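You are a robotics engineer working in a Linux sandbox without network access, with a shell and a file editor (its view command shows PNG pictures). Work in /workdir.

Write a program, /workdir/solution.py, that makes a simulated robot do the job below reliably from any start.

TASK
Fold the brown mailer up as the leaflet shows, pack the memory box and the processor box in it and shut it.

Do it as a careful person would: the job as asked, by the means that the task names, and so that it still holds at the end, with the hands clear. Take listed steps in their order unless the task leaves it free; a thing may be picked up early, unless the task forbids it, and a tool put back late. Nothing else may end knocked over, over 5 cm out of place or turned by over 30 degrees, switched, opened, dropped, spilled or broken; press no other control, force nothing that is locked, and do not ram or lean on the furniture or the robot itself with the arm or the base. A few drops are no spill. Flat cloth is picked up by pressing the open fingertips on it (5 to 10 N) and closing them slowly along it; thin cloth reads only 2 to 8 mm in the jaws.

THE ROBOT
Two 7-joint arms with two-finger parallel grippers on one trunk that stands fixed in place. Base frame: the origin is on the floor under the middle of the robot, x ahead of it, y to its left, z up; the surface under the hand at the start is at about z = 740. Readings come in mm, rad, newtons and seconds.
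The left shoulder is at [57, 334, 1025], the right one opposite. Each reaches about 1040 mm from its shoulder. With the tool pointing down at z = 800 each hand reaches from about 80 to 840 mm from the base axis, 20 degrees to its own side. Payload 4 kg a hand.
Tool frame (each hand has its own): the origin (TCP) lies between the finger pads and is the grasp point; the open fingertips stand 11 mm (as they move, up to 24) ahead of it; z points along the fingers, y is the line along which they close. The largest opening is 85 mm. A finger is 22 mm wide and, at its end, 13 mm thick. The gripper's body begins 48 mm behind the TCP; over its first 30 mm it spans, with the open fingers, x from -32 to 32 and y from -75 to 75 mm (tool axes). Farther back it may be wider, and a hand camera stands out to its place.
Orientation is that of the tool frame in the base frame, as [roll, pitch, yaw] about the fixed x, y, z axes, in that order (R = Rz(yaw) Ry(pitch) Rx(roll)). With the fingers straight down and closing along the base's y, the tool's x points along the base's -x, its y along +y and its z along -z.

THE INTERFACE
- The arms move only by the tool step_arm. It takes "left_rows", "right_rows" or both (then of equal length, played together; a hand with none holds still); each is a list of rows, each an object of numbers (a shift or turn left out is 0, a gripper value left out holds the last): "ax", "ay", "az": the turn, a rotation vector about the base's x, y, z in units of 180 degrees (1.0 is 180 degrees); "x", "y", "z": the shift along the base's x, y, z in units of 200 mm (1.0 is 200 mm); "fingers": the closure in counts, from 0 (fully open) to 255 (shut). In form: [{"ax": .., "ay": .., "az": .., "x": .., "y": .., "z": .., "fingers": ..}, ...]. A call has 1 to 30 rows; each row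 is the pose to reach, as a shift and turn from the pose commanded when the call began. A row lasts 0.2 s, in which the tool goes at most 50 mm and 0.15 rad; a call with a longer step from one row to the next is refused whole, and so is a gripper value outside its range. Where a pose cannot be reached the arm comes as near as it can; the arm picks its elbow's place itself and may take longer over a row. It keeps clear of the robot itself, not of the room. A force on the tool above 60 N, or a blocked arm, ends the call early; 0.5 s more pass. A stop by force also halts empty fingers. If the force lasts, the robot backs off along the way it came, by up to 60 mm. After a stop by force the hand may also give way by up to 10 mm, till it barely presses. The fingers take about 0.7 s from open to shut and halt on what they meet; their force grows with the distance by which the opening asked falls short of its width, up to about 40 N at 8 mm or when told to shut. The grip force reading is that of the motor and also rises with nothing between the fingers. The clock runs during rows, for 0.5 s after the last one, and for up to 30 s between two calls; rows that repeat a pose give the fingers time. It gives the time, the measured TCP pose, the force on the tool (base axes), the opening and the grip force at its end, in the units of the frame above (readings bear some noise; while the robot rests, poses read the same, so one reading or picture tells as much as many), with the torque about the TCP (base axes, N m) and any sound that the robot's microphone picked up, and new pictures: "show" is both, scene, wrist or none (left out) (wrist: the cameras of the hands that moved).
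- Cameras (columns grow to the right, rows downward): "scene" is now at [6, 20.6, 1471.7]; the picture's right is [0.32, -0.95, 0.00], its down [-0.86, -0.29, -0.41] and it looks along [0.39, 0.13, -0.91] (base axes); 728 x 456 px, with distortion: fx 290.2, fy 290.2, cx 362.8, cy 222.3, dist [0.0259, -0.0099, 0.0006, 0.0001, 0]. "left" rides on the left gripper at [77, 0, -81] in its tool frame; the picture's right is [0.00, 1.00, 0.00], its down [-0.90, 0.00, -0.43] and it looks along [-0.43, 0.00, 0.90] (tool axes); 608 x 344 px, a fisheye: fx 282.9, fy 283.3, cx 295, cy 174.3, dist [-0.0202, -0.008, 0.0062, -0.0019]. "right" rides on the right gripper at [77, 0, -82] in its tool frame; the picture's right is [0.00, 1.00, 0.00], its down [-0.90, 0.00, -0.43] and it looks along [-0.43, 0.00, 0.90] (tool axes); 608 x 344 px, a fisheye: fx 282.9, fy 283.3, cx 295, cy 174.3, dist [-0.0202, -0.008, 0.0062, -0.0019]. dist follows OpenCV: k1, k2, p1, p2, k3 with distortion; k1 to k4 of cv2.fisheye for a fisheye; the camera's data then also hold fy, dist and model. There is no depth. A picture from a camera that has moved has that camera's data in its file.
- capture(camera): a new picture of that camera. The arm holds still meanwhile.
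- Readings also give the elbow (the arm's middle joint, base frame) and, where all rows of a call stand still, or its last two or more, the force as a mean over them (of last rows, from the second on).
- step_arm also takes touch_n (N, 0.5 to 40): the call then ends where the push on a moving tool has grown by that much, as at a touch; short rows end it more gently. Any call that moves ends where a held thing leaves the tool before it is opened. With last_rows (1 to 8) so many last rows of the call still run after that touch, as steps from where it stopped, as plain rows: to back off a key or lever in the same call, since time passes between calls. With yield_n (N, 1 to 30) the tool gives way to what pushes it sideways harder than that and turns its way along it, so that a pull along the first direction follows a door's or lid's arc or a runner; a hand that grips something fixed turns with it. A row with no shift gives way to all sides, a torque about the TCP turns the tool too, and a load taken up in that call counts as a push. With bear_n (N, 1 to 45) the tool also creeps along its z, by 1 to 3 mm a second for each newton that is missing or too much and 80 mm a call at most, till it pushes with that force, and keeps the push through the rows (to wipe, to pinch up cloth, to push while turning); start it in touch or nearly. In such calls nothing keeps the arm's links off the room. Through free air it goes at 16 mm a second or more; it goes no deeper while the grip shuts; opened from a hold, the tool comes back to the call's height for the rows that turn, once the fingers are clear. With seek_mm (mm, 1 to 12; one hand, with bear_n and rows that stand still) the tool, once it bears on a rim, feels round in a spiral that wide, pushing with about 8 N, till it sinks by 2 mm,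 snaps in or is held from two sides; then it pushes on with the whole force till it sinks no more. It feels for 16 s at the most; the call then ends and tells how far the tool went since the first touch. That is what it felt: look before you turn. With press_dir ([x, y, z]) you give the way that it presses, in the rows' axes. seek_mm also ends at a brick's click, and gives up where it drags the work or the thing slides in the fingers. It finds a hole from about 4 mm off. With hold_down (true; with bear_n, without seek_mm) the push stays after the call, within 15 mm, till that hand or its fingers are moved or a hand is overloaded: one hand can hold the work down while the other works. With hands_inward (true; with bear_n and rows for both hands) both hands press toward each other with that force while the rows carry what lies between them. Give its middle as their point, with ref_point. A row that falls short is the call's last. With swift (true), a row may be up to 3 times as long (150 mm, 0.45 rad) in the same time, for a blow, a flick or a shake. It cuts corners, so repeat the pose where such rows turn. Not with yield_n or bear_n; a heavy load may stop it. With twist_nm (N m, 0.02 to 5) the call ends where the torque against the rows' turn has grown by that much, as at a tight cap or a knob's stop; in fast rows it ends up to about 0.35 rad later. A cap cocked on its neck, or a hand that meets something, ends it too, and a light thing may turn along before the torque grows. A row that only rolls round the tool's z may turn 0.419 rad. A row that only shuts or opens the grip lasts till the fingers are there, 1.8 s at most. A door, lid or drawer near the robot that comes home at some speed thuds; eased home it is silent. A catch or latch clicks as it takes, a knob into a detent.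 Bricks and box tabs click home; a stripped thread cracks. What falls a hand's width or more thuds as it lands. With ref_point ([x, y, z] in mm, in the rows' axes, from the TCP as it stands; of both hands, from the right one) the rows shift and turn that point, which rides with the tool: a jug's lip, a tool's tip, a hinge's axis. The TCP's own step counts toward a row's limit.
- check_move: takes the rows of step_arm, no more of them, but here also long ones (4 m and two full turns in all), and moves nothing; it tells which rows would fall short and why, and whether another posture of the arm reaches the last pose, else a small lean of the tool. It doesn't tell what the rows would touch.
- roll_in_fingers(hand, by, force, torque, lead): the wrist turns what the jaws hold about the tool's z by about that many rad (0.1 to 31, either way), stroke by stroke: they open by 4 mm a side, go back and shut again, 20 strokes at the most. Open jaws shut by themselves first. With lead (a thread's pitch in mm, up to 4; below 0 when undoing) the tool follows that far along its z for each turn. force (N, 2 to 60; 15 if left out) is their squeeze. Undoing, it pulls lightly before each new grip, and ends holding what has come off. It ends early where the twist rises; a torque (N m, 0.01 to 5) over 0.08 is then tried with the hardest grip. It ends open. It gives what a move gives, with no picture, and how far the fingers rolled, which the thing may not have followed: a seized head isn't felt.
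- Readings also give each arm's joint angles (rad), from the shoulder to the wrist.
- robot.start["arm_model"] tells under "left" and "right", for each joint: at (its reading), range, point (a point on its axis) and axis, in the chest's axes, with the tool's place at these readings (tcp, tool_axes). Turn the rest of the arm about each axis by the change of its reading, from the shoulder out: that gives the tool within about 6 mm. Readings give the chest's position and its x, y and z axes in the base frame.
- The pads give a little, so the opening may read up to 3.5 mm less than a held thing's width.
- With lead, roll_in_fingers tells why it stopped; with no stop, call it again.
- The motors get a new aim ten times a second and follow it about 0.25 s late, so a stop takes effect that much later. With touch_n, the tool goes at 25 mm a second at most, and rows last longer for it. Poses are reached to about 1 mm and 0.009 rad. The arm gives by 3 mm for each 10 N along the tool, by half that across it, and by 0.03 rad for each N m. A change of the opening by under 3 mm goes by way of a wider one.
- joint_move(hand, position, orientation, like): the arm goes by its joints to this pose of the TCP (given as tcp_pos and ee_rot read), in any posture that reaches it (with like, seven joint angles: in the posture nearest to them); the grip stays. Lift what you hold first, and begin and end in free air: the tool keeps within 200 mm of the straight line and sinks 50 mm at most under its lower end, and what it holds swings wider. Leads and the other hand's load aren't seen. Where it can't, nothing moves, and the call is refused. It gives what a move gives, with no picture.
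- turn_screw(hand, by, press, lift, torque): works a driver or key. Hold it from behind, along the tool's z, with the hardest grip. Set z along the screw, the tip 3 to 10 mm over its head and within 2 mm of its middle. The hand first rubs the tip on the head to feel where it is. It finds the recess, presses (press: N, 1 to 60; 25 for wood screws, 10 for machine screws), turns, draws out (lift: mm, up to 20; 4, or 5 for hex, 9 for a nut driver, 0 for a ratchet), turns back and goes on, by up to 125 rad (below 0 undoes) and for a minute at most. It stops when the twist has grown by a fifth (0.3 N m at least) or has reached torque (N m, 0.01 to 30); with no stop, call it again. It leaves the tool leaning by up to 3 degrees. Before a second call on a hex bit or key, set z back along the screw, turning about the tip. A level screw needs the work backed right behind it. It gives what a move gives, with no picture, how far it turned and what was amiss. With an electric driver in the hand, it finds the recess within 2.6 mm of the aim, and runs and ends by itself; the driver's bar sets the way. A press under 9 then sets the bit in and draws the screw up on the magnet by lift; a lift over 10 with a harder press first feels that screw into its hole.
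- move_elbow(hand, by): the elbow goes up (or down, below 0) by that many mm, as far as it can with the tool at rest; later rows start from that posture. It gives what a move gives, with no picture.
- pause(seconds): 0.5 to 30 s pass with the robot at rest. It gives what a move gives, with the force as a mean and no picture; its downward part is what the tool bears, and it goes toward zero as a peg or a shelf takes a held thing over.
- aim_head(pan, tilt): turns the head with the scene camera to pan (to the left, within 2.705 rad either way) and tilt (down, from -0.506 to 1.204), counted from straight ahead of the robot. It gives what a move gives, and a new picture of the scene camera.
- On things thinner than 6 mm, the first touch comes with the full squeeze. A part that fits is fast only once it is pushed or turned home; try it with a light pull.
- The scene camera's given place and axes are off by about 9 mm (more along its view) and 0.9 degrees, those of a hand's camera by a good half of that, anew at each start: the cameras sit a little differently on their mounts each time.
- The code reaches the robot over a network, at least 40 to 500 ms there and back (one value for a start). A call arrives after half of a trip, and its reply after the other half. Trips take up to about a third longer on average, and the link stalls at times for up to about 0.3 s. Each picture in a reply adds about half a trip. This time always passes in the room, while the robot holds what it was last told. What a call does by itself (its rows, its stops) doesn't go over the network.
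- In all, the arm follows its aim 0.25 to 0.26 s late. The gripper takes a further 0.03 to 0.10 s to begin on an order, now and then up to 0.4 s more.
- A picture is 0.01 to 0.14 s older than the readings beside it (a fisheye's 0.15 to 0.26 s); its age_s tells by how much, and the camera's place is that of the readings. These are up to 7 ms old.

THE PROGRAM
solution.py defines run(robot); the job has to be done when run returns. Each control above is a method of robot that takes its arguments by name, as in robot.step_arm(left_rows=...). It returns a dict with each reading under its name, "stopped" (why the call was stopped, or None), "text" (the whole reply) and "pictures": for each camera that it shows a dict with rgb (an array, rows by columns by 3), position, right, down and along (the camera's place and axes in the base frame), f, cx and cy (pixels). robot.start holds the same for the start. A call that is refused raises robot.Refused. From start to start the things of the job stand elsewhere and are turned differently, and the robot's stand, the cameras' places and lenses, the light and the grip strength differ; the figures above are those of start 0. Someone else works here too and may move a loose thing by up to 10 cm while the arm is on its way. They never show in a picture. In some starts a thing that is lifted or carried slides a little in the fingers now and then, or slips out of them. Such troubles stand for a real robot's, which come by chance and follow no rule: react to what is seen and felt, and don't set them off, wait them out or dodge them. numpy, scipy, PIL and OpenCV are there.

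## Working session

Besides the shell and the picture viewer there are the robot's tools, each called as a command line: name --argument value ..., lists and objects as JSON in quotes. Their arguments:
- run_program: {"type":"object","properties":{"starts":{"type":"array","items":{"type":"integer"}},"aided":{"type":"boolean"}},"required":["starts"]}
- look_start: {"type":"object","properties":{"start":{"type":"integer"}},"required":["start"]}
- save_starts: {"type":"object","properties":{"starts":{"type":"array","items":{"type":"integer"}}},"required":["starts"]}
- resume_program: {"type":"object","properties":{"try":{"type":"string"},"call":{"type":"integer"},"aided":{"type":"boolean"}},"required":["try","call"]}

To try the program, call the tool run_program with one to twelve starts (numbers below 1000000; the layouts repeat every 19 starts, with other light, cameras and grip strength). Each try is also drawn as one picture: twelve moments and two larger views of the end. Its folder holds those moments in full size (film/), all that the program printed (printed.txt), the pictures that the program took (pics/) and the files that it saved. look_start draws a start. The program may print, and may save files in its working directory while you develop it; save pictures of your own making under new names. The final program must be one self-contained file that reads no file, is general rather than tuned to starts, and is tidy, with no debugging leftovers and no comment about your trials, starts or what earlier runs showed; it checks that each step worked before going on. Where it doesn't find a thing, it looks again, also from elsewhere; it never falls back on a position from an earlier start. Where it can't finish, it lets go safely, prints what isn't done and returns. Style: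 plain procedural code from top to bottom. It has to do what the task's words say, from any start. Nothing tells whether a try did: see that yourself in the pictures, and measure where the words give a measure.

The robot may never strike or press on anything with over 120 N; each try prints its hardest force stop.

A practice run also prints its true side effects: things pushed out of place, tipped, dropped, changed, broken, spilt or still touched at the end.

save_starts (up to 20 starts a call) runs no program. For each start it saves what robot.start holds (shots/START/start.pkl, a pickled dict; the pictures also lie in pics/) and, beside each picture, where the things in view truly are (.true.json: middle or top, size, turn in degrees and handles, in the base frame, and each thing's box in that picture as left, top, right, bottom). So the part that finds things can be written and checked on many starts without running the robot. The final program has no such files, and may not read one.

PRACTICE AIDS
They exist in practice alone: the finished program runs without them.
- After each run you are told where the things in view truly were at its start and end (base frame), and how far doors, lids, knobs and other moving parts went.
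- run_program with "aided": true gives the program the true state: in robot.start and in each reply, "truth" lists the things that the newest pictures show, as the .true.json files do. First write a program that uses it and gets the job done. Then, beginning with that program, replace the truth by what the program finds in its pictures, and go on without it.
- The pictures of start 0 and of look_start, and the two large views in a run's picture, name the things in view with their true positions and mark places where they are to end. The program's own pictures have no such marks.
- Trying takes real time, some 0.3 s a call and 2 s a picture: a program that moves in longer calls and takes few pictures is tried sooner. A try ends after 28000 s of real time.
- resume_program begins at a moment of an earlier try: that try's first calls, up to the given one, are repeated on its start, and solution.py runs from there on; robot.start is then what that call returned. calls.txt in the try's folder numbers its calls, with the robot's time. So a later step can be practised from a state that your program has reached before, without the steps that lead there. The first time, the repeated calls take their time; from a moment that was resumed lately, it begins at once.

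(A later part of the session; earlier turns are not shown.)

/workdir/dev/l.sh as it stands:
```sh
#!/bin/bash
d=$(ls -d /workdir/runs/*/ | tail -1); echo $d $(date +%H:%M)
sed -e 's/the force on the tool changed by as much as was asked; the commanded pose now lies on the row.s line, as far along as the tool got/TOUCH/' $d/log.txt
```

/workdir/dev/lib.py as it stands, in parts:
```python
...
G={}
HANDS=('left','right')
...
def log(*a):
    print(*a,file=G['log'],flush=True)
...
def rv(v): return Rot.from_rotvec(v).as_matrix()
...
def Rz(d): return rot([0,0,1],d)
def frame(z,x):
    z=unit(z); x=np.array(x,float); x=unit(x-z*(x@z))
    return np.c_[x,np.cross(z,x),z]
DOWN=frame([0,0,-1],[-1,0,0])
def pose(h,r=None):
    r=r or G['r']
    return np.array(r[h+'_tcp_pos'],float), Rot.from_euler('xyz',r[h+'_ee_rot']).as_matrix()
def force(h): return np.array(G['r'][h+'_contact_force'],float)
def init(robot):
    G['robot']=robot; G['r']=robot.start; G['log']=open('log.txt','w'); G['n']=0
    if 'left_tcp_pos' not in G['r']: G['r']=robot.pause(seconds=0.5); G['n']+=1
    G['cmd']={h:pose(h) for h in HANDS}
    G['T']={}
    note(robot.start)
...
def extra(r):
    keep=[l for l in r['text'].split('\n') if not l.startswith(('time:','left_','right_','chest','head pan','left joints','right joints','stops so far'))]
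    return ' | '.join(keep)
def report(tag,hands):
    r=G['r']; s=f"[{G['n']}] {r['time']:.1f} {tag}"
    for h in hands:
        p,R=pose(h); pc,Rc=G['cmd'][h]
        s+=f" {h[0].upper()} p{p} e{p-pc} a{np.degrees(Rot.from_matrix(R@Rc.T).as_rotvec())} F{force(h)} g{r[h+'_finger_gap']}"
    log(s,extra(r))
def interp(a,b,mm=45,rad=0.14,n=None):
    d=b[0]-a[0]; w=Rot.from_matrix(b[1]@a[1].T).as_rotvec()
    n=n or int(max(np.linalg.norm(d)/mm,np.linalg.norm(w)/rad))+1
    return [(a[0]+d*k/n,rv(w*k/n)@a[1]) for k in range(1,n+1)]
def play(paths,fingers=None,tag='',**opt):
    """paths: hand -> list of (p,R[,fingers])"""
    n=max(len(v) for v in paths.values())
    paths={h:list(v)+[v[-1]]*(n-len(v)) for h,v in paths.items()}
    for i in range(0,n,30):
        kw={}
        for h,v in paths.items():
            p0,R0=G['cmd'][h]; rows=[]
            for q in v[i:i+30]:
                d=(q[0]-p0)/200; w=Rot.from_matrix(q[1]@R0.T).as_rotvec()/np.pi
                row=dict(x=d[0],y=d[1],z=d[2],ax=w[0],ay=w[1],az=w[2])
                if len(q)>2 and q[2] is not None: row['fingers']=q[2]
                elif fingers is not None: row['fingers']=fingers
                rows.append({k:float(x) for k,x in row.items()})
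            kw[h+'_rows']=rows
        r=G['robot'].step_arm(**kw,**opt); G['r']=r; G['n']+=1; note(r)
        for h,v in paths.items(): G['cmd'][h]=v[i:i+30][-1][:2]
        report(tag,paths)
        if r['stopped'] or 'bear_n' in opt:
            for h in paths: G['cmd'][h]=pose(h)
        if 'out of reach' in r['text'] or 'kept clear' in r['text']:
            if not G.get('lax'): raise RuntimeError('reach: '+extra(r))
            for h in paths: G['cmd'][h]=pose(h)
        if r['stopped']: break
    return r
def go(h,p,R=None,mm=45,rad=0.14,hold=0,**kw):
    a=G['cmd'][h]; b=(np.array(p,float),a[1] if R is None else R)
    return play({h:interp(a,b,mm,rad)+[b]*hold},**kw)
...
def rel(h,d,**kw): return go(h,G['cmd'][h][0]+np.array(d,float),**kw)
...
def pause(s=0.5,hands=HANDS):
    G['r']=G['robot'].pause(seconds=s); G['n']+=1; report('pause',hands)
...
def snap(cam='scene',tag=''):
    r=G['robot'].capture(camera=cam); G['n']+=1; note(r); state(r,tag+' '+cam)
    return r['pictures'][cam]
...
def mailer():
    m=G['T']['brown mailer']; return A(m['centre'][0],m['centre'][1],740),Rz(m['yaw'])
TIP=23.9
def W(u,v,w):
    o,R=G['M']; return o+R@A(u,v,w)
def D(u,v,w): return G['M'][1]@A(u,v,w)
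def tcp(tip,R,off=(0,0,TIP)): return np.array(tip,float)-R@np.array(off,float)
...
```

```bash
cd /workdir; dev/l.sh | cut -c1-110
```

```text
/workdir/runs/007_start0/ 08:30
[1] 1.8  R p[ 479.7 -301.5  826. ] e[-0.3 -1.5  2.1] a[0.2 0.1 0.2] F[ 0.1 -1.5  0.2] g0.0 
[2] 3.0  R p[ 479.7 -299.9  771.5] e[-0.3  0.1 -0.4] a[0.1 0.1 0.1] F[ 0.7 -0.3  0. ] g0.0 
[3] 4.8 table R p[ 480.1 -299.8  763.9] e[0.1 0.2 6. ] a[0.1 0.1 0.1] F[ 0.1 -0.2  0. ] g0.0 stopped in row 6 
[4] 6.0 press R p[ 480.1 -299.8  763.8] e[0.  0.  2.4] a[-0.1 -0.2 -0. ] F[ 0.1 -0.5  5.9] g0.0 
[5] 7.3 slide table R p[ 480.1 -299.8  763.8] e[0.8 0.6 2.4] a[ 0.  -0.1  0.1] F[1.  0.7 6.5] g0.0 
[6] 8.7 slide table R p[ 479.8 -300.   763.9] e[1.3 0.9 2.5] a[ 0.1 -0.3  0.1] F[2.  3.4 5. ] g0.0 
[7] 10.0 slide table R p[ 479.5 -300.2  764. ] e[1.9 1.3 2.6] a[ 0.2 -0.2  0.1] F[1.1 2.9 6.1] g0.0 
[8] 11.4 slide table R p[ 478.1 -301.4  763.9] e[1.3 0.7 2.5] a[ 0.1 -0.3  0.1] F[1.5 1.5 5.6] g0.0 
[9] 12.8 slide table R p[ 477.3 -302.   764. ] e[1.3 0.7 2.6] a[ 0.1 -0.3  0.2] F[2.2 2.7 5.5] g0.0 
[10] 14.1 slide table R p[ 476.1 -302.8  763.8] e[0.9 0.4 2.4] a[ 0.  -0.3  0.1] F[0.3 1.5 3.8] g0.0 
[11] 14.9  R p[ 475.3 -304.2  791.8] e[ 0.1 -1.   0.4] a[-0.1 -0.1 -0. ] F[-0.2  0.6  0.5] g0.0 
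[12] 16.8  R p[382.6 -87.7 783.6] e[-0.4 -0.7 -0.3] a[-0.1 -0.1  0. ] F[0.2 0.6 0.2] g0.0 
[13] 19.8 card R p[382.9 -88.1 766.2] e[-0.1 -1.1  6.3] a[0. 0. 0.] F[ 0.3  0.4 -0.3] g0.0 stopped in row 12 (
[14] 20.9 press R p[382.9 -88.1 766. ] e[0.  0.  2.3] a[0. 0. 0.] F[-1.1 -0.5  3.5] g0.0 
[15] 22.3 slide card R p[383.2 -87.7 766. ] e[-0.5 -0.2  2.3] a[-0.1  0.1  0. ] F[-1.2 -1.8  5.8] g0.0 
[16] 23.6 slide card R p[383.8 -87.1 765.7] e[-0.7 -0.1  2. ] a[-0. -0.  0.] F[-0.7 -1.4  6. ] g0.0 
[17] 25.0 slide card R p[384.5 -86.5 765.6] e[-0.9 -0.1  1.9] a[-0.  -0.   0.1] F[-2.3 -1.   7.7] g0.0 
[18] 26.4 slide card R p[385.5 -85.5 765.7] e[-0.7  0.3  2. ] a[-0.2  0.   0. ] F[-2.1 -2.7  8.2] g0.0 
[19] 27.7 slide card R p[386.2 -84.5 765.7] e[-0.8  0.7  2. ] a[-0.2  0.   0. ] F[-2.  -1.8  9.9] g0.0 
[20] 29.1 slide card R p[387.  -83.7 765.9] e[-0.8  1.   2.2] a[-0.1  0.1  0. ] F[-2.4 -2.   8.2] g0.0 
[21] 32.4 slide card R p[403.8 -72.4 765.6] e[-0.4  0.8  1.9] a[0. 0. 0.] F[-2.1 -1.5  8.3] g0.0 
[22] SEEN  right: ([393.0, -79.0, 741.0], -55.0, 0) F=0 B=0 Lid=-0 Lfe=0 Lbe=0 Low=0 Lwt=-0 Rfe=0 Rbe=0 Row=0 
[23] 33.3  R p[404.8 -72.6 791. ] e[ 0.6  0.6 -2.7] a[ 0.1 -0.1  0. ] F[-0.7 -1.   0.5] g0.0 
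[24] 34.9  R p[ 405.2 -222.5  913.6] e[ 1.   0.7 -0.1] a[ 0.1 -0.1  0. ] F[-0.2 -0.4  0.9] g0.0 
[25] SEEN  scene: ([393.0, -79.0, 741.0], -55.0, 0) F=0 B=0 Lid=-0 Lfe=0 Low=0 Rfe=0 Rbe=0 Row=0 Rwt=-0 Riw=-0
[26] 38.1  L p[378.1 -19.7 844.5] e[1.3 1.2 1.6] a[-0.2 -0.1 -0.1] F[ 0.1 -0.5  0.4] g0.2 
[27] 39.2  L p[380.2 -19.8 774. ] e[ 3.4  1.1 -0.9] a[-0.2 -0.  -0.1] F[ 0.7  0.  -0.1] g0.2 
[28] 40.5 touch L p[378.7 -19.3 767.9] e[ 1.9  1.6 10. ] a[-0.1 -0.1 -0.1] F[0.4 0.7 0.7] g0.2 stopped in row 
[29] 41.9 hold L p[378.9 -20.4 767.3] e[ 0.2 -1.1 -0.6] a[ 0.2 -0.2 -0. ] F[-3.5  6.5 19.4] g0.2 
[30] 43.9  R p[ 317.  -179.5  824.5] e[1.2 2.4 0.6] a[0.1 0.1 0.1] F[-0.3 -0.4  1. ] g0.0 
[31] 45.0  R p[ 316.7 -179.8  772. ] e[0.9 2.1 0.1] a[0.1 0.1 0.1] F[ 0.2 -0.7 -0.3] g0.0 
[32] 46.8 table R p[ 317.7 -180.5  763.9] e[1.9 1.4 6. ] a[0.1 0.1 0.1] F[ 0.1 -0.8  0.1] g0.0 stopped in row 
[33] 48.2 edge R p[ 318.9 -179.3  763.9] e[-8.6 -5.7 -0.1] a[0. 0. 0.] F[-0.8  0.2 -0.5] g0.0 stopped in row 4
[34] 49.6 push R p[ 319.1 -179.5  763.9] e[-0.2 -0.5  0. ] a[-0.2  0.   0. ] F[-0.9 -1.5  2.5] g0.0 
[35] 50.9 push R p[ 319.1 -179.5  763.9] e[-0.6 -0.8  0. ] a[-0.2  0.   0. ] F[-0.7 -1.2  3.3] g0.0 
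[36] 52.3 push R p[ 319.9 -179.9  763.9] e[-0.2 -1.5  0. ] a[-0.2  0.1  0.1] F[-2.6 -2.3  1.1] g0.0 
[37] 53.6 rise R p[ 320.3 -180.   764.4] e[ 0.1 -1.6 -0.5] a[-0.2  0.2  0. ] F[-2.4 -3.1  0.4] g0.0 
[38] SEEN  right: ([394.0, -80.0, 741.0], -55.0, 0) F=1 B=0 Lid=-0 Lfe=0 Lbe=0 Low=0 Lwt=-0 Liw=-0 Lwg=0 Rfe=0
[39] 55.1 rise R p[ 320.5 -180.1  764.9] e[ 0.2 -1.8 -1. ] a[-0.3  0.2 -0.1] F[-1.4 -3.1 -1.1] g0.0 
[40] SEEN  right: ([394.0, -80.0, 741.0], -55.0, 0) F=1 B=0 Lid=-0 Lfe=0 Lbe=0 Low=0 Lwt=-0 Liw=-0 Lwg=0 Rfe=0
[41] 56.5 rise R p[ 320.2 -179.9  766.5] e[-0.2 -1.6 -0.4] a[-0.2  0.2  0. ] F[-1.9 -2.3  0.1] g0.0 
[42] SEEN  right: ([394.0, -80.0, 741.0], -55.0, 0) F=2 B=0 Lid=-0 Lfe=0 Lbe=0 Low=0 Lwt=-0 Liw=-0 Lwg=0 Rfe=0
[43] 58.0 rise R p[ 320.2 -179.7  767.1] e[-0.3 -1.5 -0.8] a[-0.1  0.1  0. ] F[-1.1 -2.3 -0.6] g0.0 
[44] SEEN  right: ([394.0, -80.0, 741.0], -55.0, 0) F=3 B=0 Lid=-0 Lfe=0 Lbe=0 Low=0 Lwt=-0 Liw=-0 Lwg=0 Rfe=0
[45] 59.4 rise R p[ 320.7 -179.8  768.2] e[ 0.2 -1.6 -0.7] a[-0.2  0.2  0. ] F[-1.5 -3.1 -1. ] g0.0 
[46] SEEN  right: ([394.0, -80.0, 741.0], -54.0, 0) F=4 B=0 Lid=-0 Lfe=0 Lbe=0 Low=0 Lwt=-0 Liw=-0 Lwg=0 Rfe=0
[47] 60.8 rise R p[ 320.7 -179.4  769.4] e[ 0.1 -1.3 -0.5] a[-0.2  0.2  0. ] F[-1.9 -3.5 -0.9] g0.0 
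[48] SEEN  right: ([395.0, -80.0, 741.0], -54.0, 0) F=5 B=0 Lid=-0 Lfe=0 Lbe=0 Low=0 Lwt=-0 Liw=-0 Lwg=0 Rfe=0
```

```bash
cd /workdir; tail -3 runs/007_start0/calls.txt; cat > solution.py <<'EOF'
import sys; sys.path.insert(0,'/workdir/dev')
from lib import *
def run(robot):
    init(robot)
    snap('right'); G['M']=mailer()
    h='right'
    p0,R=G['cmd'][h]
    L=55
    def arc(a): return p0+D(0,L*(np.cos(np.radians(5))-np.cos(np.radians(a))),L*(np.sin(np.radians(a))-np.sin(np.radians(5))))
    prev=5
    for a in (10,15,20,30):
        play({h:[(arc(x),R) for x in np.linspace(prev,a,6)[1:]]+[(arc(a),R)]*3},tag=f'arc {a}'); prev=a
        snap('right')
    z=22
    def at(v,z): return tcp(W(40,v-11,z),R)
    go(h,at(-51.2-47,z),mm=2,hold=3); snap('right')
    go(h,at(-51.2-30,z),mm=2,hold=3); snap('right')
    go(h,at(-51.2-55,z),mm=4,hold=3); snap('right')
    go(h,at(-51.2-20,35),mm=4,hold=3); snap('right')
    go(h,at(-51.2-55,35),mm=4,hold=3); snap('right')
    go(h,at(-51.2-1,40),mm=4,hold=3); snap('right')
    go(h,at(-51.2-50,40),mm=4,hold=3); snap('right')
    go(h,at(-51.2+20,36),mm=4,hold=3); snap('right')
    go(h,at(-51.2-50,36),mm=4,hold=3); snap('right')
    pause(10); snap('right')
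    go(h,at(-51.2+10,36),mm=4); go(h,at(-51.2+38,22),mm=4,hold=3); snap('right')
    go(h,at(-51.2+10,40),mm=4); go(h,at(-51.2-50,40),mm=4,hold=3); snap('right')
    pause(10); snap('right')
    pause(30); snap('right')
EOF
```

```text
46 59.5 s capture
47 60.8 s step_arm
48 60.9 s capture
```

resume_program --try "007_start0" --call 47 --aided true

```text
start 0: the program ran to its end; ended at 167 s after 39 calls; force stops 0; side effects: mailer is still touched; picture: runs/008_start0/film.png
truly, at the start (base frame, mm): brown mailer middle [383.0, -87.0, 741.0], turned -55.0 degrees; memory box middle [308.0, 270.0, 748.0], turned -96.0 degrees; brown mailer inside top [386.0, -84.0, 742.0], turned -55.0 degrees; processor box middle [418.0, 173.0, 748.0], turned 90.0 degrees; brown mailer right back ear middle [507.0, -128.0, 741.0], turned to 0.0 degrees (shut 90.0, open 0.0); brown mailer right wall top middle [466.0, -204.0, 741.0], turned to -0.0 degrees (shut 90.0, open 0.0); brown mailer right inner wall middle [483.0, -228.0, 741.0], turned to -0.0 degrees (shut 90.0, open 0.0); brown mailer right outer wall middle [448.0, -180.0, 741.0], turned to -0.0 degrees (shut 90.0, open 0.0); brown mailer right lid wing middle [568.0, -75.0, 741.0], turned to 0.0 degrees (shut 90.0, open 0.0); brown mailer right front ear middle [380.0, -217.0, 741.0], turned to -0.0 degrees (shut 90.0, open 0.0); brown mailer back wall middle [447.0, -41.0, 741.0], turned to -0.0 degrees (shut 90.0, open 0.0); brown mailer lid middle [511.0, 4.0, 741.0], turned to -0.0 degrees (shut 90.0, open 0.0); brown mailer front wall middle [318.0, -132.0, 741.0], turned to 0.0 degrees (shut 90.0, open 0.0); key switch middle [439.0, 424.0, 756.0], turned -90.0 degrees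; rubber stamp middle [635.0, 265.0, 779.0], turned -100.0 degrees; key switch middle [395.0, 424.0, 756.0], turned -90.0 degrees
truly, at the end (base frame, mm): brown mailer middle [396.0, -82.0, 741.0], turned -54.0 degrees; memory box middle [308.0, 270.0, 748.0], turned -96.0 degrees; brown mailer inside top [399.0, -80.0, 742.0], turned -54.0 degrees; processor box middle [418.0, 173.0, 748.0], turned 90.0 degrees; brown mailer left outer wall middle [329.0, 10.0, 741.0], turned to 0.0 degrees (shut 90.0, open 0.0); brown mailer left back ear middle [397.0, 49.0, 741.0], turned to 0.1 degrees (shut 90.0, open 0.0); brown mailer front wall middle [332.0, -128.0, 741.0], turned to 0.3 degrees (shut 90.0, open 0.0); brown mailer back wall middle [460.0, -36.0, 741.0], turned to 0.0 degrees (shut 90.0, open 0.0); brown mailer left wall top middle [311.0, 35.0, 741.0], turned to -0.0 degrees (shut 90.0, open 0.0); brown mailer right front ear middle [395.0, -213.0, 741.0], turned to 0.0 degrees (shut 90.0, open 0.0); brown mailer left front ear middle [271.0, -42.0, 741.0], turned to 0.0 degrees (shut 90.0, open 0.0); brown mailer left inner wall middle [294.0, 59.0, 741.0], turned to -0.0 degrees (shut 90.0, open 0.0); brown mailer left lid wing middle [466.0, 90.0, 741.0], turned to 0.0 degrees (shut 90.0, open 0.0); brown mailer lid middle [523.0, 10.0, 741.0], turned to -0.0 degrees (shut 90.0, open 0.0); brown mailer right outer wall middle [463.0, -175.0, 741.0], turned to -0.0 degrees (shut 90.0, open 0.0); brown mailer right wall top middle [480.0, -199.0, 741.0], turned to -0.0 degrees (shut 90.0, open 0.0)
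truly, parts that move: brown mailer right back ear turns from 90 (shut) to 0 (open) degrees: 0 at the start, 0 to 0 on the way, 0 at the end; brown mailer right wall top turns from 90 (shut) to 0 (open) degrees: -0 at the start, -0 to -0 on the way, -0 at the end; brown mailer right inner wall turns from 90 (shut) to 0 (open) degrees: -0 at the start, -0 to -0 on the way, 0 at the end; brown mailer right outer wall turns from 90 (shut) to 0 (open) degrees: -0 at the start, -0 to -0 on the way, -0 at the end; brown mailer right lid wing turns from 90 (shut) to 0 (open) degrees: 0 at the start, 0 to 0 on the way, 0 at the end; brown mailer right front ear turns from 90 (shut) to 0 (open) degrees: -0 at the start, -0 to -0 on the way, 0 at the end; brown mailer back wall turns from 90 (shut) to 0 (open) degrees: -0 at the start, -0 to -0 on the way, 0 at the end; brown mailer lid turns from 90 (shut) to 0 (open) degrees: -0 at the start, -0 to -0 on the way, -0 at the end
```

```bash
cd /workdir; dev/l.sh | cut -c1-110
```

```text
/workdir/runs/008_start0/ 08:37
[1] SEEN  right: ([395.0, -80.0, 741.0], -54.0, 0) F=4 B=0 Lid=-0 Lfe=0 Lbe=0 Low=0 Lwt=-0 Liw=-0 Lwg=0 Rfe=0 
[2] 63.7 arc 10 R p[ 321.5 -177.3  775. ] e[0.3 1.3 1.4] a[ 0.3 -0.2 -0. ] F[-0.3 -1.2  0.8] g0.0 
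[3] SEEN  right: ([395.0, -80.0, 741.0], -54.0, 0) F=0 B=0 Lid=-0 Lfe=0 Lbe=0 Low=0 Lwt=-0 Liw=-0 Lwg=0 Rfe=0 
[4] 65.9 arc 15 R p[ 321.6 -176.9  778.3] e[-0.4  1.1  0.1] a[ 0.3 -0.2 -0. ] F[-0.2 -0.1 -0.5] g0.0 
[5] SEEN  right: ([395.0, -81.0, 741.0], -54.0, 0) F=0 B=0 Lid=-0 Lfe=0 Lbe=0 Low=0 Lwt=-0 Liw=-0 Lwg=0 Rfe=0 
[6] 68.2 arc 20 R p[ 322.6 -176.   783.9] e[-0.6  1.2  1.1] a[ 0.3 -0.2 -0. ] F[0.3 0.3 0.4] g0.0 
[7] SEEN  right: ([395.0, -81.0, 741.0], -54.0, 0) F=0 B=0 Lid=-0 Lfe=0 Lbe=0 Low=0 Lwt=-0 Liw=-0 Lwg=0 Rfe=0 
[8] 70.4 arc 30 R p[ 326.6 -173.7  792.3] e[0.1 1.1 0.8] a[ 0.3 -0.2 -0. ] F[ 0.  -0.5  0.6] g0.0 
[9] SEEN  right: ([395.0, -81.0, 741.0], -54.0, 0) F=0 B=0 Lid=-0 Lfe=0 Lbe=0 Low=0 Lwt=-0 Liw=-0 Lwg=0 Rfe=0 
[10] 72.4  R p[ 330.1 -176.4  786.5] e[-0.2  0.1  0.6] a[ 0.3 -0.2 -0. ] F[-0.1  0.7  0.3] g0.0 
[11] SEEN  right: ([395.0, -81.0, 741.0], -54.0, 0) F=0 B=0 Lid=-0 Lfe=0 Lbe=0 Low=0 Lwt=-0 Liw=-0 Lwg=0 Rfe=0
[12] 75.5  R p[ 343.5 -165.1  786.5] e[-0.5  1.4  0.6] a[ 0.3 -0.2 -0. ] F[0.2 0.1 0.1] g0.0 
[13] SEEN  right: ([395.0, -81.0, 741.0], -54.0, 0) F=0 B=0 Lid=-0 Lfe=0 Lbe=0 Low=0 Lwt=-0 Liw=-0 Lwg=0 Rfe=0
[14] 78.1  R p[ 323.7 -179.9  786.7] e[-0.1  1.3  0.8] a[ 0.3 -0.2 -0. ] F[ 0.3 -0.4 -0.1] g0.0 
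[15] SEEN  right: ([395.0, -81.0, 741.0], -54.0, 0) F=0 B=0 Lid=-0 Lfe=0 Lbe=0 Low=0 Lwt=-0 Liw=-0 Lwg=0 Rfe=0
[16] 81.3  R p[ 351.8 -159.2  799.1] e[-0.3  1.4  0.2] a[ 0.3 -0.2 -0. ] F[-0.4  0.2  1.4] g0.0 
[17] SEEN  right: ([395.0, -81.0, 741.0], -54.0, 0) F=0 B=0 Lid=-0 Lfe=0 Lbe=0 Low=0 Lwt=-0 Liw=-0 Lwg=0 Rfe=0
[18] 84.4  R p[ 323.4 -180.2  799.7] e[-0.4  1.   0.8] a[ 0.3 -0.2 -0. ] F[0.2 0.2 0. ] g0.0 
[19] SEEN  right: ([395.0, -81.0, 741.0], -54.0, 0) F=0 B=0 Lid=-0 Lfe=0 Lbe=0 Low=0 Lwt=-0 Liw=-0 Lwg=0 Rfe=0
[20] 88.4  R p[ 367.5 -149.4  804.4] e[0.  0.  0.5] a[ 0.3 -0.2 -0. ] F[0.4 0.2 0.5] g0.0 
[21] SEEN  right: ([395.0, -81.0, 741.0], -54.0, 0) F=0 B=0 Lid=-0 Lfe=0 Lbe=0 Low=0 Lwt=-0 Liw=-0 Lwg=0 Rfe=0
[22] 92.3  R p[ 328.  -178.1  805.1] e[0.2 0.1 1.2] a[ 0.3 -0.2 -0. ] F[0.4 1.2 0.5] g0.0 
[23] SEEN  right: ([395.0, -81.0, 741.0], -54.0, 0) F=0 B=0 Lid=-0 Lfe=0 Lbe=0 Low=0 Lwt=-0 Liw=-0 Lwg=0 Rfe=0
[24] 97.1  R p[ 385.  -135.7  800.6] e[0.5 1.4 0.7] a[ 0.3 -0.2 -0. ] F[ 0.1 -0.8  0.3] g0.0 
[25] SEEN  right: ([395.0, -81.0, 741.0], -54.0, 0) F=0 B=0 Lfe=0 Lbe=0 Low=0 Lwt=-0 Liw=-0 Lwg=0 Rfe=0 Rbe=0 
[26] 102.0  R p[ 328.  -177.2  801.3] e[0.2 1.  1.4] a[ 0.3 -0.2 -0. ] F[-1.2 -0.6 -0.4] g0.0 
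[27] SEEN  right: ([395.0, -81.0, 741.0], -54.0, 0) F=0 B=0 Lid=-0 Lfe=0 Lbe=0 Low=0 Lwt=-0 Liw=-0 Lwg=0 Rfe=0
[28] 112.6 pause L p[380.  -22.5 767.5] e[ 0.6 -1.3  0.1] a[-0.3 -0.1 -0.1] F[ 0.   2.9 19.1] g0.1 R p[ 328.  
[29] SEEN  right: ([396.0, -82.0, 741.0], -54.0, 0) F=0 B=0 Lid=-0 Lfe=0 Lbe=0 Low=0 Lwt=-0 Liw=-0 Lwg=0 Rfe=0
[30] 116.4  R p[ 376.9 -141.7  801.6] e[0.5 1.3 1.7] a[ 0.3 -0.2 -0. ] F[-0.8  0.9  0.4] g0.0 
[31] 119.2  R p[ 398.1 -125.   786.8] e[-0.9  1.5  0.9] a[ 0.3 -0.2 -0. ] F[-0.7 -0.2  0.6] g0.0 
[32] SEEN  right: ([396.0, -82.0, 741.0], -54.0, 0) F=0 B=0 Lfe=0 Lbe=0 Low=0 Lwt=-0 Liw=-0 Lwg=0 Rfe=0 Rbe=0 
[33] 121.6  R p[ 376.8 -141.8  805.2] e[0.4 1.2 1.3] a[ 0.3 -0.2 -0. ] F[-0.7  0.1 -0.5] g0.0 
[34] 126.0  R p[ 327.  -177.7  805.3] e[-0.8  0.5  1.4] a[ 0.3 -0.2 -0. ] F[0.7 0.4 0.7] g0.0 
[35] SEEN  right: ([396.0, -82.0, 741.0], -54.0, 0) F=0 B=0 Lid=-0 Lfe=0 Lbe=0 Low=0 Lwt=-0 Liw=-0 Lwg=0 Rfe=0
[36] 136.6 pause L p[380.1 -22.8 767.5] e[ 0.7 -1.6  0.1] a[-0.3 -0.1 -0.1] F[-1.1  2.  18.7] g0.1 R p[ 327.  
[37] SEEN  right: ([396.0, -82.0, 741.0], -54.0, 0) F=0 B=0 Lid=-0 Lfe=0 Lbe=0 Low=0 Lwt=-0 Liw=-0 Lwg=0 Rfe=0
[38] 167.2 pause L p[380.1 -23.2 767.3] e[ 0.7 -2.  -0.1] a[-0.4 -0.2 -0.1] F[-1.2  1.3 18.6] g0.1 R p[ 327.  
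[39] SEEN  right: ([396.0, -82.0, 741.0], -54.0, 0) F=0 B=0 Lid=-0 Lfe=0 Lbe=0 Low=0 Lwt=-0 Liw=-0 Lwg=0 Rfe=0
```

```bash
cd /workdir; cat >> dev/lib.py <<'EOF'
def FM(h): return G['M'][1].T@force(h)
def tipM(h,off=(0,0,TIP)):
    p,R=pose(h); return G['M'][1].T@(p+R@np.array(off,float)-G['M'][0])
def brief(h,tag=''):
    log(f"      {tag} tipM{tipM(h)} FM{FM(h)}")
EOF
cat > solution.py <<'EOF'
import sys; sys.path.insert(0,'/workdir/dev')
from lib import *
def run(robot):
    init(robot)
    snap('right'); G['M']=mailer()
    h='right'
    rel(h,D(0,2,0),mm=0.5,hold=4); brief(h)
    L=55
    R=G['cmd'][h][1]
    prev=0
    for a in (3,6,9,12,16,20,25,30):
        Fn=-FM(h)[1]
        d=D(0,L*(np.cos(np.radians(prev))-np.cos(np.radians(a)))+np.clip((9-Fn)*0.2,-1,1),L*(np.sin(np.radians(a))-np.sin(np.radians(prev)))); prev=a
        rel(h,d,mm=0.7,hold=5); brief(h,a)
        snap('right')
    z=22
    def at(v,z): return tcp(W(40,v-11,z),R)
    def mv(v,z,s=True):
        go(h,at(-51.2+v,z),mm=4,hold=5); brief(h)
        if s: snap('right')
    mv(-30,z); mv(-55,z); mv(-20,z); mv(-55,z); mv(-1,z); mv(-1,40); mv(-50,z)
    mv(-10,z,0); mv(-5,36,0); mv(20,36); mv(-50,36)
    pause(10); snap('right')
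    mv(10,36,0); mv(38,22); mv(10,40,0); mv(-50,40)
    pause(10); snap('right')
    pause(30); snap('right')
EOF
```

```text
(no output)
```

resume_program --try "007_start0" --call 36 --aided true

```text
start 0: the program ran to its end; ended at 184 s after 50 calls; force stops 0; side effects: mailer is still touched; picture: runs/009_start0/film.png
truly, at the start (base frame, mm): brown mailer middle [383.0, -87.0, 741.0], turned -55.0 degrees; memory box middle [308.0, 270.0, 748.0], turned -96.0 degrees; brown mailer inside top [386.0, -84.0, 742.0], turned -55.0 degrees; processor box middle [418.0, 173.0, 748.0], turned 90.0 degrees; brown mailer right back ear middle [507.0, -128.0, 741.0], turned to 0.0 degrees (shut 90.0, open 0.0); brown mailer right wall top middle [466.0, -204.0, 741.0], turned to -0.0 degrees (shut 90.0, open 0.0); brown mailer right inner wall middle [483.0, -228.0, 741.0], turned to -0.0 degrees (shut 90.0, open 0.0); brown mailer right outer wall middle [448.0, -180.0, 741.0], turned to -0.0 degrees (shut 90.0, open 0.0); brown mailer right lid wing middle [568.0, -75.0, 741.0], turned to 0.0 degrees (shut 90.0, open 0.0); brown mailer right front ear middle [380.0, -217.0, 741.0], turned to -0.0 degrees (shut 90.0, open 0.0); brown mailer back wall middle [447.0, -41.0, 741.0], turned to -0.0 degrees (shut 90.0, open 0.0); brown mailer lid middle [511.0, 4.0, 741.0], turned to -0.0 degrees (shut 90.0, open 0.0); brown mailer front wall middle [318.0, -132.0, 741.0], turned to 0.0 degrees (shut 90.0, open 0.0); key switch middle [439.0, 424.0, 756.0], turned -90.0 degrees; rubber stamp middle [635.0, 265.0, 779.0], turned -100.0 degrees; key switch middle [395.0, 424.0, 756.0], turned -90.0 degrees
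truly, at the end (base frame, mm): brown mailer middle [397.0, -82.0, 741.0], turned -53.0 degrees; memory box middle [308.0, 270.0, 748.0], turned -96.0 degrees; brown mailer inside top [400.0, -80.0, 742.0], turned -53.0 degrees; processor box middle [418.0, 173.0, 748.0], turned 90.0 degrees; brown mailer left outer wall middle [329.0, 9.0, 741.0], turned to 0.0 degrees (shut 90.0, open 0.0); brown mailer left back ear middle [395.0, 49.0, 741.0], turned to 0.1 degrees (shut 90.0, open 0.0); brown mailer front wall middle [335.0, -129.0, 741.0], turned to 0.0 degrees (shut 90.0, open 0.0); brown mailer back wall middle [460.0, -34.0, 741.0], turned to 0.0 degrees (shut 90.0, open 0.0); brown mailer left wall top middle [310.0, 33.0, 741.0], turned to -0.0 degrees (shut 90.0, open 0.0); brown mailer right front ear middle [399.0, -213.0, 741.0], turned to -0.0 degrees (shut 90.0, open 0.0); brown mailer left front ear middle [272.0, -44.0, 741.0], turned to 0.0 degrees (shut 90.0, open 0.0); brown mailer left inner wall middle [293.0, 57.0, 741.0], turned to -0.0 degrees (shut 90.0, open 0.0); brown mailer left lid wing middle [464.0, 92.0, 741.0], turned to 0.0 degrees (shut 90.0, open 0.0); brown mailer lid middle [523.0, 13.0, 741.0], turned to -0.0 degrees (shut 90.0, open 0.0); brown mailer right outer wall middle [466.0, -173.0, 741.0], turned to 0.0 degrees (shut 90.0, open 0.0); brown mailer right wall top middle [484.0, -197.0, 741.0], turned to -0.0 degrees (shut 90.0, open 0.0)
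truly, parts that move: brown mailer right back ear turns from 90 (shut) to 0 (open) degrees: 0 at the start, 0 to 0 on the way, 0 at the end; brown mailer right wall top turns from 90 (shut) to 0 (open) degrees: -0 at the start, -0 to -0 on the way, -0 at the end; brown mailer right inner wall turns from 90 (shut) to 0 (open) degrees: -0 at the start, -0 to -0 on the way, 0 at the end; brown mailer right outer wall turns from 90 (shut) to 0 (open) degrees: -0 at the start, -0 to 0.1 on the way, 0 at the end; brown mailer right lid wing turns from 90 (shut) to 0 (open) degrees: 0 at the start, 0 to 0 on the way, 0 at the end; brown mailer right front ear turns from 90 (shut) to 0 (open) degrees: -0 at the start, -0 to -0 on the way, -0 at the end; brown mailer back wall turns from 90 (shut) to 0 (open) degrees: -0 at the start, -0 to -0 on the way, 0 at the end; brown mailer lid turns from 90 (shut) to 0 (open) degrees: -0 at the start, -0 to -0 on the way, -0 at the end
```

```bash
cd /workdir; dev/l.sh | grep -v ' R p' | cut -c1-75
```

```text
/workdir/runs/009_start0/ 08:45
[1] SEEN  right: ([394.0, -80.0, 741.0], -55.0, 0) F=-0 B=0 Lid=-0 Lfe=0 Lb
       tipM[  40.  -117.4    0. ] FM[ 1.7 -5.2  2. ]
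      3 tipM[  40.5 -116.7    1.2] FM[ 1.2 -5.1 -0.8]
[4] SEEN  right: ([395.0, -80.0, 741.0], -54.0, 0) F=1 B=0 Lid=-0 Lfe=0 Lbe
      6 tipM[  41.1 -116.     4.4] FM[ 2.4 -4.7 -0.1]
[6] SEEN  right: ([395.0, -80.0, 741.0], -54.0, 0) F=4 B=0 Lid=-0 Lfe=0 Lbe
      9 tipM[  41.4 -114.8    7.1] FM[ 2.  -4.8 -0.7]
[8] SEEN  right: ([396.0, -80.0, 741.0], -54.0, 0) F=7 B=0 Lid=-0 Lfe=0 Lbe
      12 tipM[  38.6 -110.9   11.9] FM[ 0.2  0.7 -1.1]
[10] SEEN  right: ([397.0, -80.0, 741.0], -53.0, 0) F=0 B=0 Lid=-0 Lfe=0 Lb
      16 tipM[  37.8 -108.9   15.6] FM[ 0.2  0.2 -0.3]
[12] SEEN  right: ([397.0, -80.0, 741.0], -53.0, 0) F=0 B=0 Lid=-0 Lfe=0 Lb
      20 tipM[  38.1 -106.8   18.5] FM[-0.5  0.6  0.2]
[14] SEEN  right: ([397.0, -80.0, 741.0], -53.0, 0) F=0 B=0 Lid=-0 Lfe=0 Lb
      25 tipM[  38.6 -103.8   22.1] FM[ 0.   0.4 -1. ]
[16] SEEN  right: ([397.0, -80.0, 741.0], -53.0, 0) F=0 B=0 Lid=-0 Lfe=0 Lb
      30 tipM[  38.3 -100.9   27.7] FM[-0.3 -0.1  0.1]
[18] SEEN  right: ([397.0, -80.0, 741.0], -53.0, 0) F=0 B=0 Lid=-0 Lfe=0 Lb
       tipM[ 38.3 -91.4  22.5] FM[0.2 0.7 0.4]
[20] SEEN  right: ([397.0, -80.0, 741.0], -53.0, 0) F=0 B=0 Lid=-0 Lfe=0 Lb
       tipM[  38.6 -116.8   22.2] FM[ 0.3 -0.3  0.4]
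[22] SEEN  right: ([397.0, -81.0, 741.0], -53.0, 0) F=0 B=0 Lid=-0 Lfe=0 Lb
       tipM[ 38.5 -81.9  22.7] FM[0.3 1.  0.5]
[24] SEEN  right: ([397.0, -81.0, 741.0], -53.0, 0) F=0 B=0 Lid=-0 Lfe=0 Lb
       tipM[  39.1 -116.7   21.8] FM[-0.  -0.4  0.1]
[26] SEEN  right: ([397.0, -81.0, 741.0], -53.0, 0) F=0 B=0 Lid=-0 Lfe=0 Lb
       tipM[ 38.8 -62.7  22.5] FM[-0.5 -0.2 -0.6]
[28] SEEN  right: ([397.0, -81.0, 741.0], -53.0, 0) F=0 B=0 Lid=-0 Lfe=0 Lb
       tipM[ 38.2 -62.   40.1] FM[-0.4  0.1 -0.2]
[30] SEEN  right: ([397.0, -81.0, 741.0], -53.0, 0) F=0 B=0 Lid=-0 Lfe=0 Lb
       tipM[  39.  -112.    21.7] FM[ 0.5  0.4 -0.4]
[32] SEEN  right: ([397.0, -81.0, 741.0], -53.0, 0) F=0 B=0 Lid=-0 Lfe=0 Lb
       tipM[ 38.3 -71.9  22.1] FM[0.2 0.8 0.7]
       tipM[ 39.5 -67.2  35.4] FM[ 0.6 -0.4  0.5]
       tipM[ 38.3 -41.9  35.9] FM[ 0.  -0.6 -0.1]
[36] SEEN  right: ([397.0, -81.0, 741.0], -53.0, 0) F=0 B=0 Lid=-0 Lfe=0 Lb
       tipM[  38.9 -110.9   35.9] FM[-0.3  0.8  0.5]
[38] SEEN  right: ([397.0, -81.0, 741.0], -53.0, 0) F=0 B=0 Lid=-0 Lfe=0 Lb
[40] SEEN  right: ([397.0, -81.0, 741.0], -53.0, 0) F=0 B=0 Lid=-0 Lfe=0 Lb
       tipM[ 38.9 -52.2  36.3] FM[ 0.6  0.2 -0.5]
       tipM[ 38.9 -23.1  22.7] FM[-0.5  0.1  0. ]
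[43] SEEN  right: ([397.0, -81.0, 741.0], -53.0, 0) F=0 B=0 Lfe=0 Lbe=0 Low
       tipM[ 38.8 -52.3  39.6] FM[-0.1 -0.1  0.1]
       tipM[  39.1 -111.5   39.8] FM[ 0.5  0.2 -1. ]
[46] SEEN  right: ([397.0, -82.0, 741.0], -53.0, 0) F=0 B=0 Lid=-0 Lfe=0 Lb
[48] SEEN  right: ([397.0, -82.0, 741.0], -53.0, 0) F=0 B=0 Lid=-0 Lfe=0 Lb
[50] SEEN  right: ([397.0, -82.0, 741.0], -53.0, 0) F=0 B=0 Lid=-0 Lfe=0 Lb
```

```bash
cd /workdir; cat > solution.py <<'EOF'
import sys; sys.path.insert(0,'/workdir/dev')
from lib import *
def now(k): return G['T']['brown mailer '+k]['now']
def run(robot):
    init(robot)
    G['M']=mailer()
    h='right'; U=30
    R=frame([0,0,-1],D(0,-1,0))
    Rl=frame(D(0.0,-0.2,-1),D(0,1,0))
    go(h,tcp(W(U,-106.3-11-45,60),R),R,fingers=255)
    go('left',tcp(W(U,30,280),Rl),Rz(-90)@DOWN,fingers=255)
    go('left',tcp(W(U,30,80),Rl),Rl,fingers=255)
    go('left',tcp(W(U,30,12),Rl))
    go('left',tcp(W(U,30,-5),Rl),mm=3,touch_n=3,tag='touch')
    play({'left':[G['cmd']['left']]*4},bear_n=30,hold_down=True,tag='hold')
    L=55
    for variant in (0,1):
        go(h,tcp(W(U,-106.3-11-5,8),R),hold=1)
        rel(h,[0,0,-14],mm=2,touch_n=2,tag='table')
        rel(h,D(0,12,0),mm=1,touch_n=3,tag='edge')
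        for k in range(3):
            F=FM(h); rel(h,D(F[0]*0.3,(10+F[1])*0.25,0),mm=0.7,hold=4); brief(h,'pre')
        a=G['cmd'][h]
        if variant==0:
            prev=0
            for al in (6,12,20,30):
                p0=G['cmd'][h][0]; F=FM(h); c=D(F[0]*0.3,(10+F[1])*0.2,0)
                path=[(p0+c*(k+1)/8+D(0,L*(np.cos(np.radians(prev))-np.cos(np.radians(x))),L*(np.sin(np.radians(x))-np.sin(np.radians(prev)))),R) for k,x in enumerate(np.linspace(prev,al,9)[1:])]
                play({h:path+[path[-1]]*3}); brief(h,al); snap('right'); prev=al
                if now('front wall')<1: break
        else:
            play({h:[a]*3+[(a[0]+D(0,0,k),a[1]) for k in np.linspace(0.5,20,27)]},bear_n=10,press_dir=list(D(0,1,0)),tag='lift'); brief(h); snap('right')
        if now('front wall')>10: break
    else: return
    z=22
    def at(v,z): return tcp(W(U,v-11,z),R)
    def mv(v,z,s=True):
        go(h,at(-51.2+v,z),mm=4,hold=5); brief(h)
        if s: snap('right')
    mv(-45,26,0); mv(-30,26); mv(-55,26); 
    if now('front wall')<20: return
    mv(-55,12,0); mv(-20,z); mv(-55,z); mv(-1,z); mv(-1,40); mv(-50,z)
    mv(-10,z,0); mv(-5,36,0); mv(20,36); mv(-50,36)
    pause(10); snap('right')
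    mv(10,36,0); mv(38,22); mv(10,40,0); mv(-50,40)
    pause(10); snap('right')
    pause(30); snap('right')
EOF
```

```text
(no output)
```

run_program --starts '[0]' --aided true

```text
start 0: the program crashed; ended at 6 s after 2 calls; force stops 0; side effects: none; picture: runs/010_start0/film.png
truly, at the start (base frame, mm): brown mailer middle [383.0, -87.0, 741.0], turned -55.0 degrees; memory box middle [308.0, 270.0, 748.0], turned -96.0 degrees; brown mailer inside top [386.0, -84.0, 742.0], turned -55.0 degrees; processor box middle [418.0, 173.0, 748.0], turned 90.0 degrees; brown mailer right back ear middle [507.0, -128.0, 741.0], turned to 0.0 degrees (shut 90.0, open 0.0); brown mailer right wall top middle [466.0, -204.0, 741.0], turned to -0.0 degrees (shut 90.0, open 0.0); brown mailer right inner wall middle [483.0, -228.0, 741.0], turned to -0.0 degrees (shut 90.0, open 0.0); brown mailer right outer wall middle [448.0, -180.0, 741.0], turned to -0.0 degrees (shut 90.0, open 0.0); brown mailer right lid wing middle [568.0, -75.0, 741.0], turned to 0.0 degrees (shut 90.0, open 0.0); brown mailer right front ear middle [380.0, -217.0, 741.0], turned to -0.0 degrees (shut 90.0, open 0.0); brown mailer back wall middle [447.0, -41.0, 741.0], turned to -0.0 degrees (shut 90.0, open 0.0); brown mailer lid middle [511.0, 4.0, 741.0], turned to -0.0 degrees (shut 90.0, open 0.0); brown mailer front wall middle [318.0, -132.0, 741.0], turned to 0.0 degrees (shut 90.0, open 0.0); key switch middle [439.0, 424.0, 756.0], turned -90.0 degrees; rubber stamp middle [635.0, 265.0, 779.0], turned -100.0 degrees; key switch middle [395.0, 424.0, 756.0], turned -90.0 degrees
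truly, at the end (base frame, mm): brown mailer middle [383.0, -87.0, 741.0], turned -55.0 degrees; memory box middle [308.0, 270.0, 748.0], turned -96.0 degrees; brown mailer inside top [386.0, -84.0, 742.0], turned -55.0 degrees; processor box middle [418.0, 173.0, 748.0], turned 90.0 degrees; brown mailer front wall middle [318.0, -132.0, 741.0], turned to 0.0 degrees (shut 90.0, open 0.0); brown mailer right front ear middle [380.0, -217.0, 741.0], turned to -0.0 degrees (shut 90.0, open 0.0); brown mailer left front ear middle [258.0, -45.0, 741.0], turned to -0.0 degrees (shut 90.0, open 0.0); brown mailer right outer wall middle [448.0, -180.0, 741.0], turned to -0.0 degrees (shut 90.0, open 0.0); brown mailer right wall top middle [466.0, -204.0, 741.0], turned to -0.0 degrees (shut 90.0, open 0.0); brown mailer left outer wall middle [317.0, 6.0, 741.0], turned to -0.0 degrees (shut 90.0, open 0.0); brown mailer right inner wall middle [483.0, -228.0, 741.0], turned to -0.0 degrees (shut 90.0, open 0.0); brown mailer left wall top middle [299.0, 31.0, 741.0], turned to -0.0 degrees (shut 90.0, open 0.0); brown mailer back wall middle [447.0, -41.0, 741.0], turned to -0.0 degrees (shut 90.0, open 0.0); brown mailer right back ear middle [507.0, -128.0, 741.0], turned to 0.0 degrees (shut 90.0, open 0.0); brown mailer left inner wall middle [282.0, 55.0, 741.0], turned to -0.0 degrees (shut 90.0, open 0.0); brown mailer left back ear middle [385.0, 44.0, 741.0], turned to 0.0 degrees (shut 90.0, open 0.0)
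truly, parts that move: brown mailer right back ear turns from 90 (shut) to 0 (open) degrees: 0 at the start, 0 to 0 on the way, 0 at the end; brown mailer right wall top turns from 90 (shut) to 0 (open) degrees: -0 at the start, -0 to -0 on the way, -0 at the end; brown mailer right inner wall turns from 90 (shut) to 0 (open) degrees: -0 at the start, -0 to -0 on the way, -0 at the end; brown mailer right outer wall turns from 90 (shut) to 0 (open) degrees: -0 at the start, -0 to -0 on the way, -0 at the end; brown mailer right lid wing turns from 90 (shut) to 0 (open) degrees: 0 at the start, 0 to 0 on the way, 0 at the end; brown mailer right front ear turns from 90 (shut) to 0 (open) degrees: -0 at the start, -0 to -0 on the way, -0 at the end; brown mailer back wall turns from 90 (shut) to 0 (open) degrees: -0 at the start, -0 to -0 on the way, -0 at the end; brown mailer lid turns from 90 (shut) to 0 (open) degrees: -0 at the start, -0 to -0 on the way, -0 at the end
Traceback (most recent call last):
  File "solution.py", line 11, in run
    go('left',tcp(W(U,30,280),Rl),Rz(-90)@DOWN,fingers=255)
    ~~^^^^^^^^^^^^^^^^^^^^^^^^^^^^^^^^^^^^^^^^^^^^^^^^^^^^^
  File "/workdir/dev/lib.py", line 72, in go
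    return play({h:interp(a,b,mm,rad)+[b]*hold},**kw)
  File "/workdir/dev/lib.py", line 66, in play
    if not G.get('lax'): raise RuntimeError('reach: '+extra(r))
                         ^^^^^^^^^^^^^^^^^^^^^^^^^^^^^^^^^^^^^^
RuntimeError: reach: left hand out of reach, approached as far as the arm can: row 12 (row 12: joint 6, 7 at its end (1 is at the shoulder); short by 28.0 mm and 0.122 rad)
```

```bash
cd /workdir; dev/l.sh | grep -v ' R p' | cut -c1-75
```

```text
/workdir/runs/010_start0/ 08:47
[2] 6.0  L p[ 430.6  -67.1 1043.4] e[ 2.  24.6 -0. ] a[ 0.1 -0.1  6.7] F[ 0
```

```bash
cd /workdir; python3 - <<'EOF'
s=open('dev/lib.py').read()
s=s.replace('''def interp(a,b,mm=45,rad=0.14,n=None):
    d=b[0]-a[0]; w=Rot.from_matrix(b[1]@a[1].T).as_rotvec()
    n=n or int(max(np.linalg.norm(d)/mm,np.linalg.norm(w)/rad))+1
    return [(a[0]+d*k/n,rv(w*k/n)@a[1]) for k in range(1,n+1)]
''','''FWD=frame([0,0,-1],[1,0,0])
def split(h,R):
    z=R[:,2]; ax=np.cross([0,0,-1],z); s=np.linalg.norm(ax)
    t=ax/s*np.arctan2(s,-z[2]) if s>1e-9 else np.zeros(3)
    x=rv(t).T@R[:,0]; mid=55 if h=='right' else -55
    return t,(np.degrees(np.arctan2(x[1],x[0]))-mid+180)%360-180+mid
def interp(a,b,mm=45,rad=0.14,n=None,h=None):
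    d=b[0]-a[0]; w=Rot.from_matrix(b[1]@a[1].T).as_rotvec()
    if h and np.linalg.norm(w)>0.3:
        (t0,y0),(t1,y1)=split(h,a[1]),split(h,b[1])
        n=n or int(max(np.linalg.norm(d)/mm,np.hypot(np.linalg.norm(t1-t0),np.radians(y1-y0))*1.15/rad))+1
        while True:
            out=[(a[0]+d*k/n,rv(t0+(t1-t0)*k/n)@Rz(y0+(y1-y0)*k/n)@FWD) for k in range(0,n+1)]
            if max(Rot.from_matrix(q[1]@r[1].T).magnitude() for q,r in zip(out,out[1:]))<0.148: return out[1:]
            n+=1
    n=n or int(max(np.linalg.norm(d)/mm,np.linalg.norm(w)/rad))+1
    return [(a[0]+d*k/n,rv(w*k/n)@a[1]) for k in range(1,n+1)]
''')
s=s.replace("interp(a,b,mm,rad)","interp(a,b,mm,rad,h=h)")
s=s.replace('''    for i in range(0,n,30):
        kw={}''','''    i=0
    while i<n:
        m=min(30,n-i)
        for h,v in paths.items():
            for k in range(m):
                if Rot.from_matrix(v[i+k][1]@G['cmd'][h][1].T).magnitude()>2.9: m=k; break
        kw={}''').replace("v[i:i+30]","v[i:i+m]").replace("        if r['stopped']: break\n","        if r['stopped']: break\n        i+=m\n")
s=s.replace("""    log(s,extra(r))
""","""    log(s,extra(r))
    with open('joints.txt','a') as f: print(G['n'],*[x for h in HANDS for x in list(r[h+'_tcp_pos'])+list(r[h+'_ee_rot'])+list(r[h+'_joint angles'])+list(r[h+'_elbow'])],file=f)
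""")
open('dev/lib.py','w').write(s)
s=open('solution.py').read()
s=s.replace("    go('left',tcp(W(U,30,280),Rl),Rz(-90)@DOWN,fingers=255)\n","    go('left',tcp(W(U,30,200),Rl),Rl,fingers=255)\n")
open('solution.py','w').write(s)
EOF
```

```text
(no output)
```

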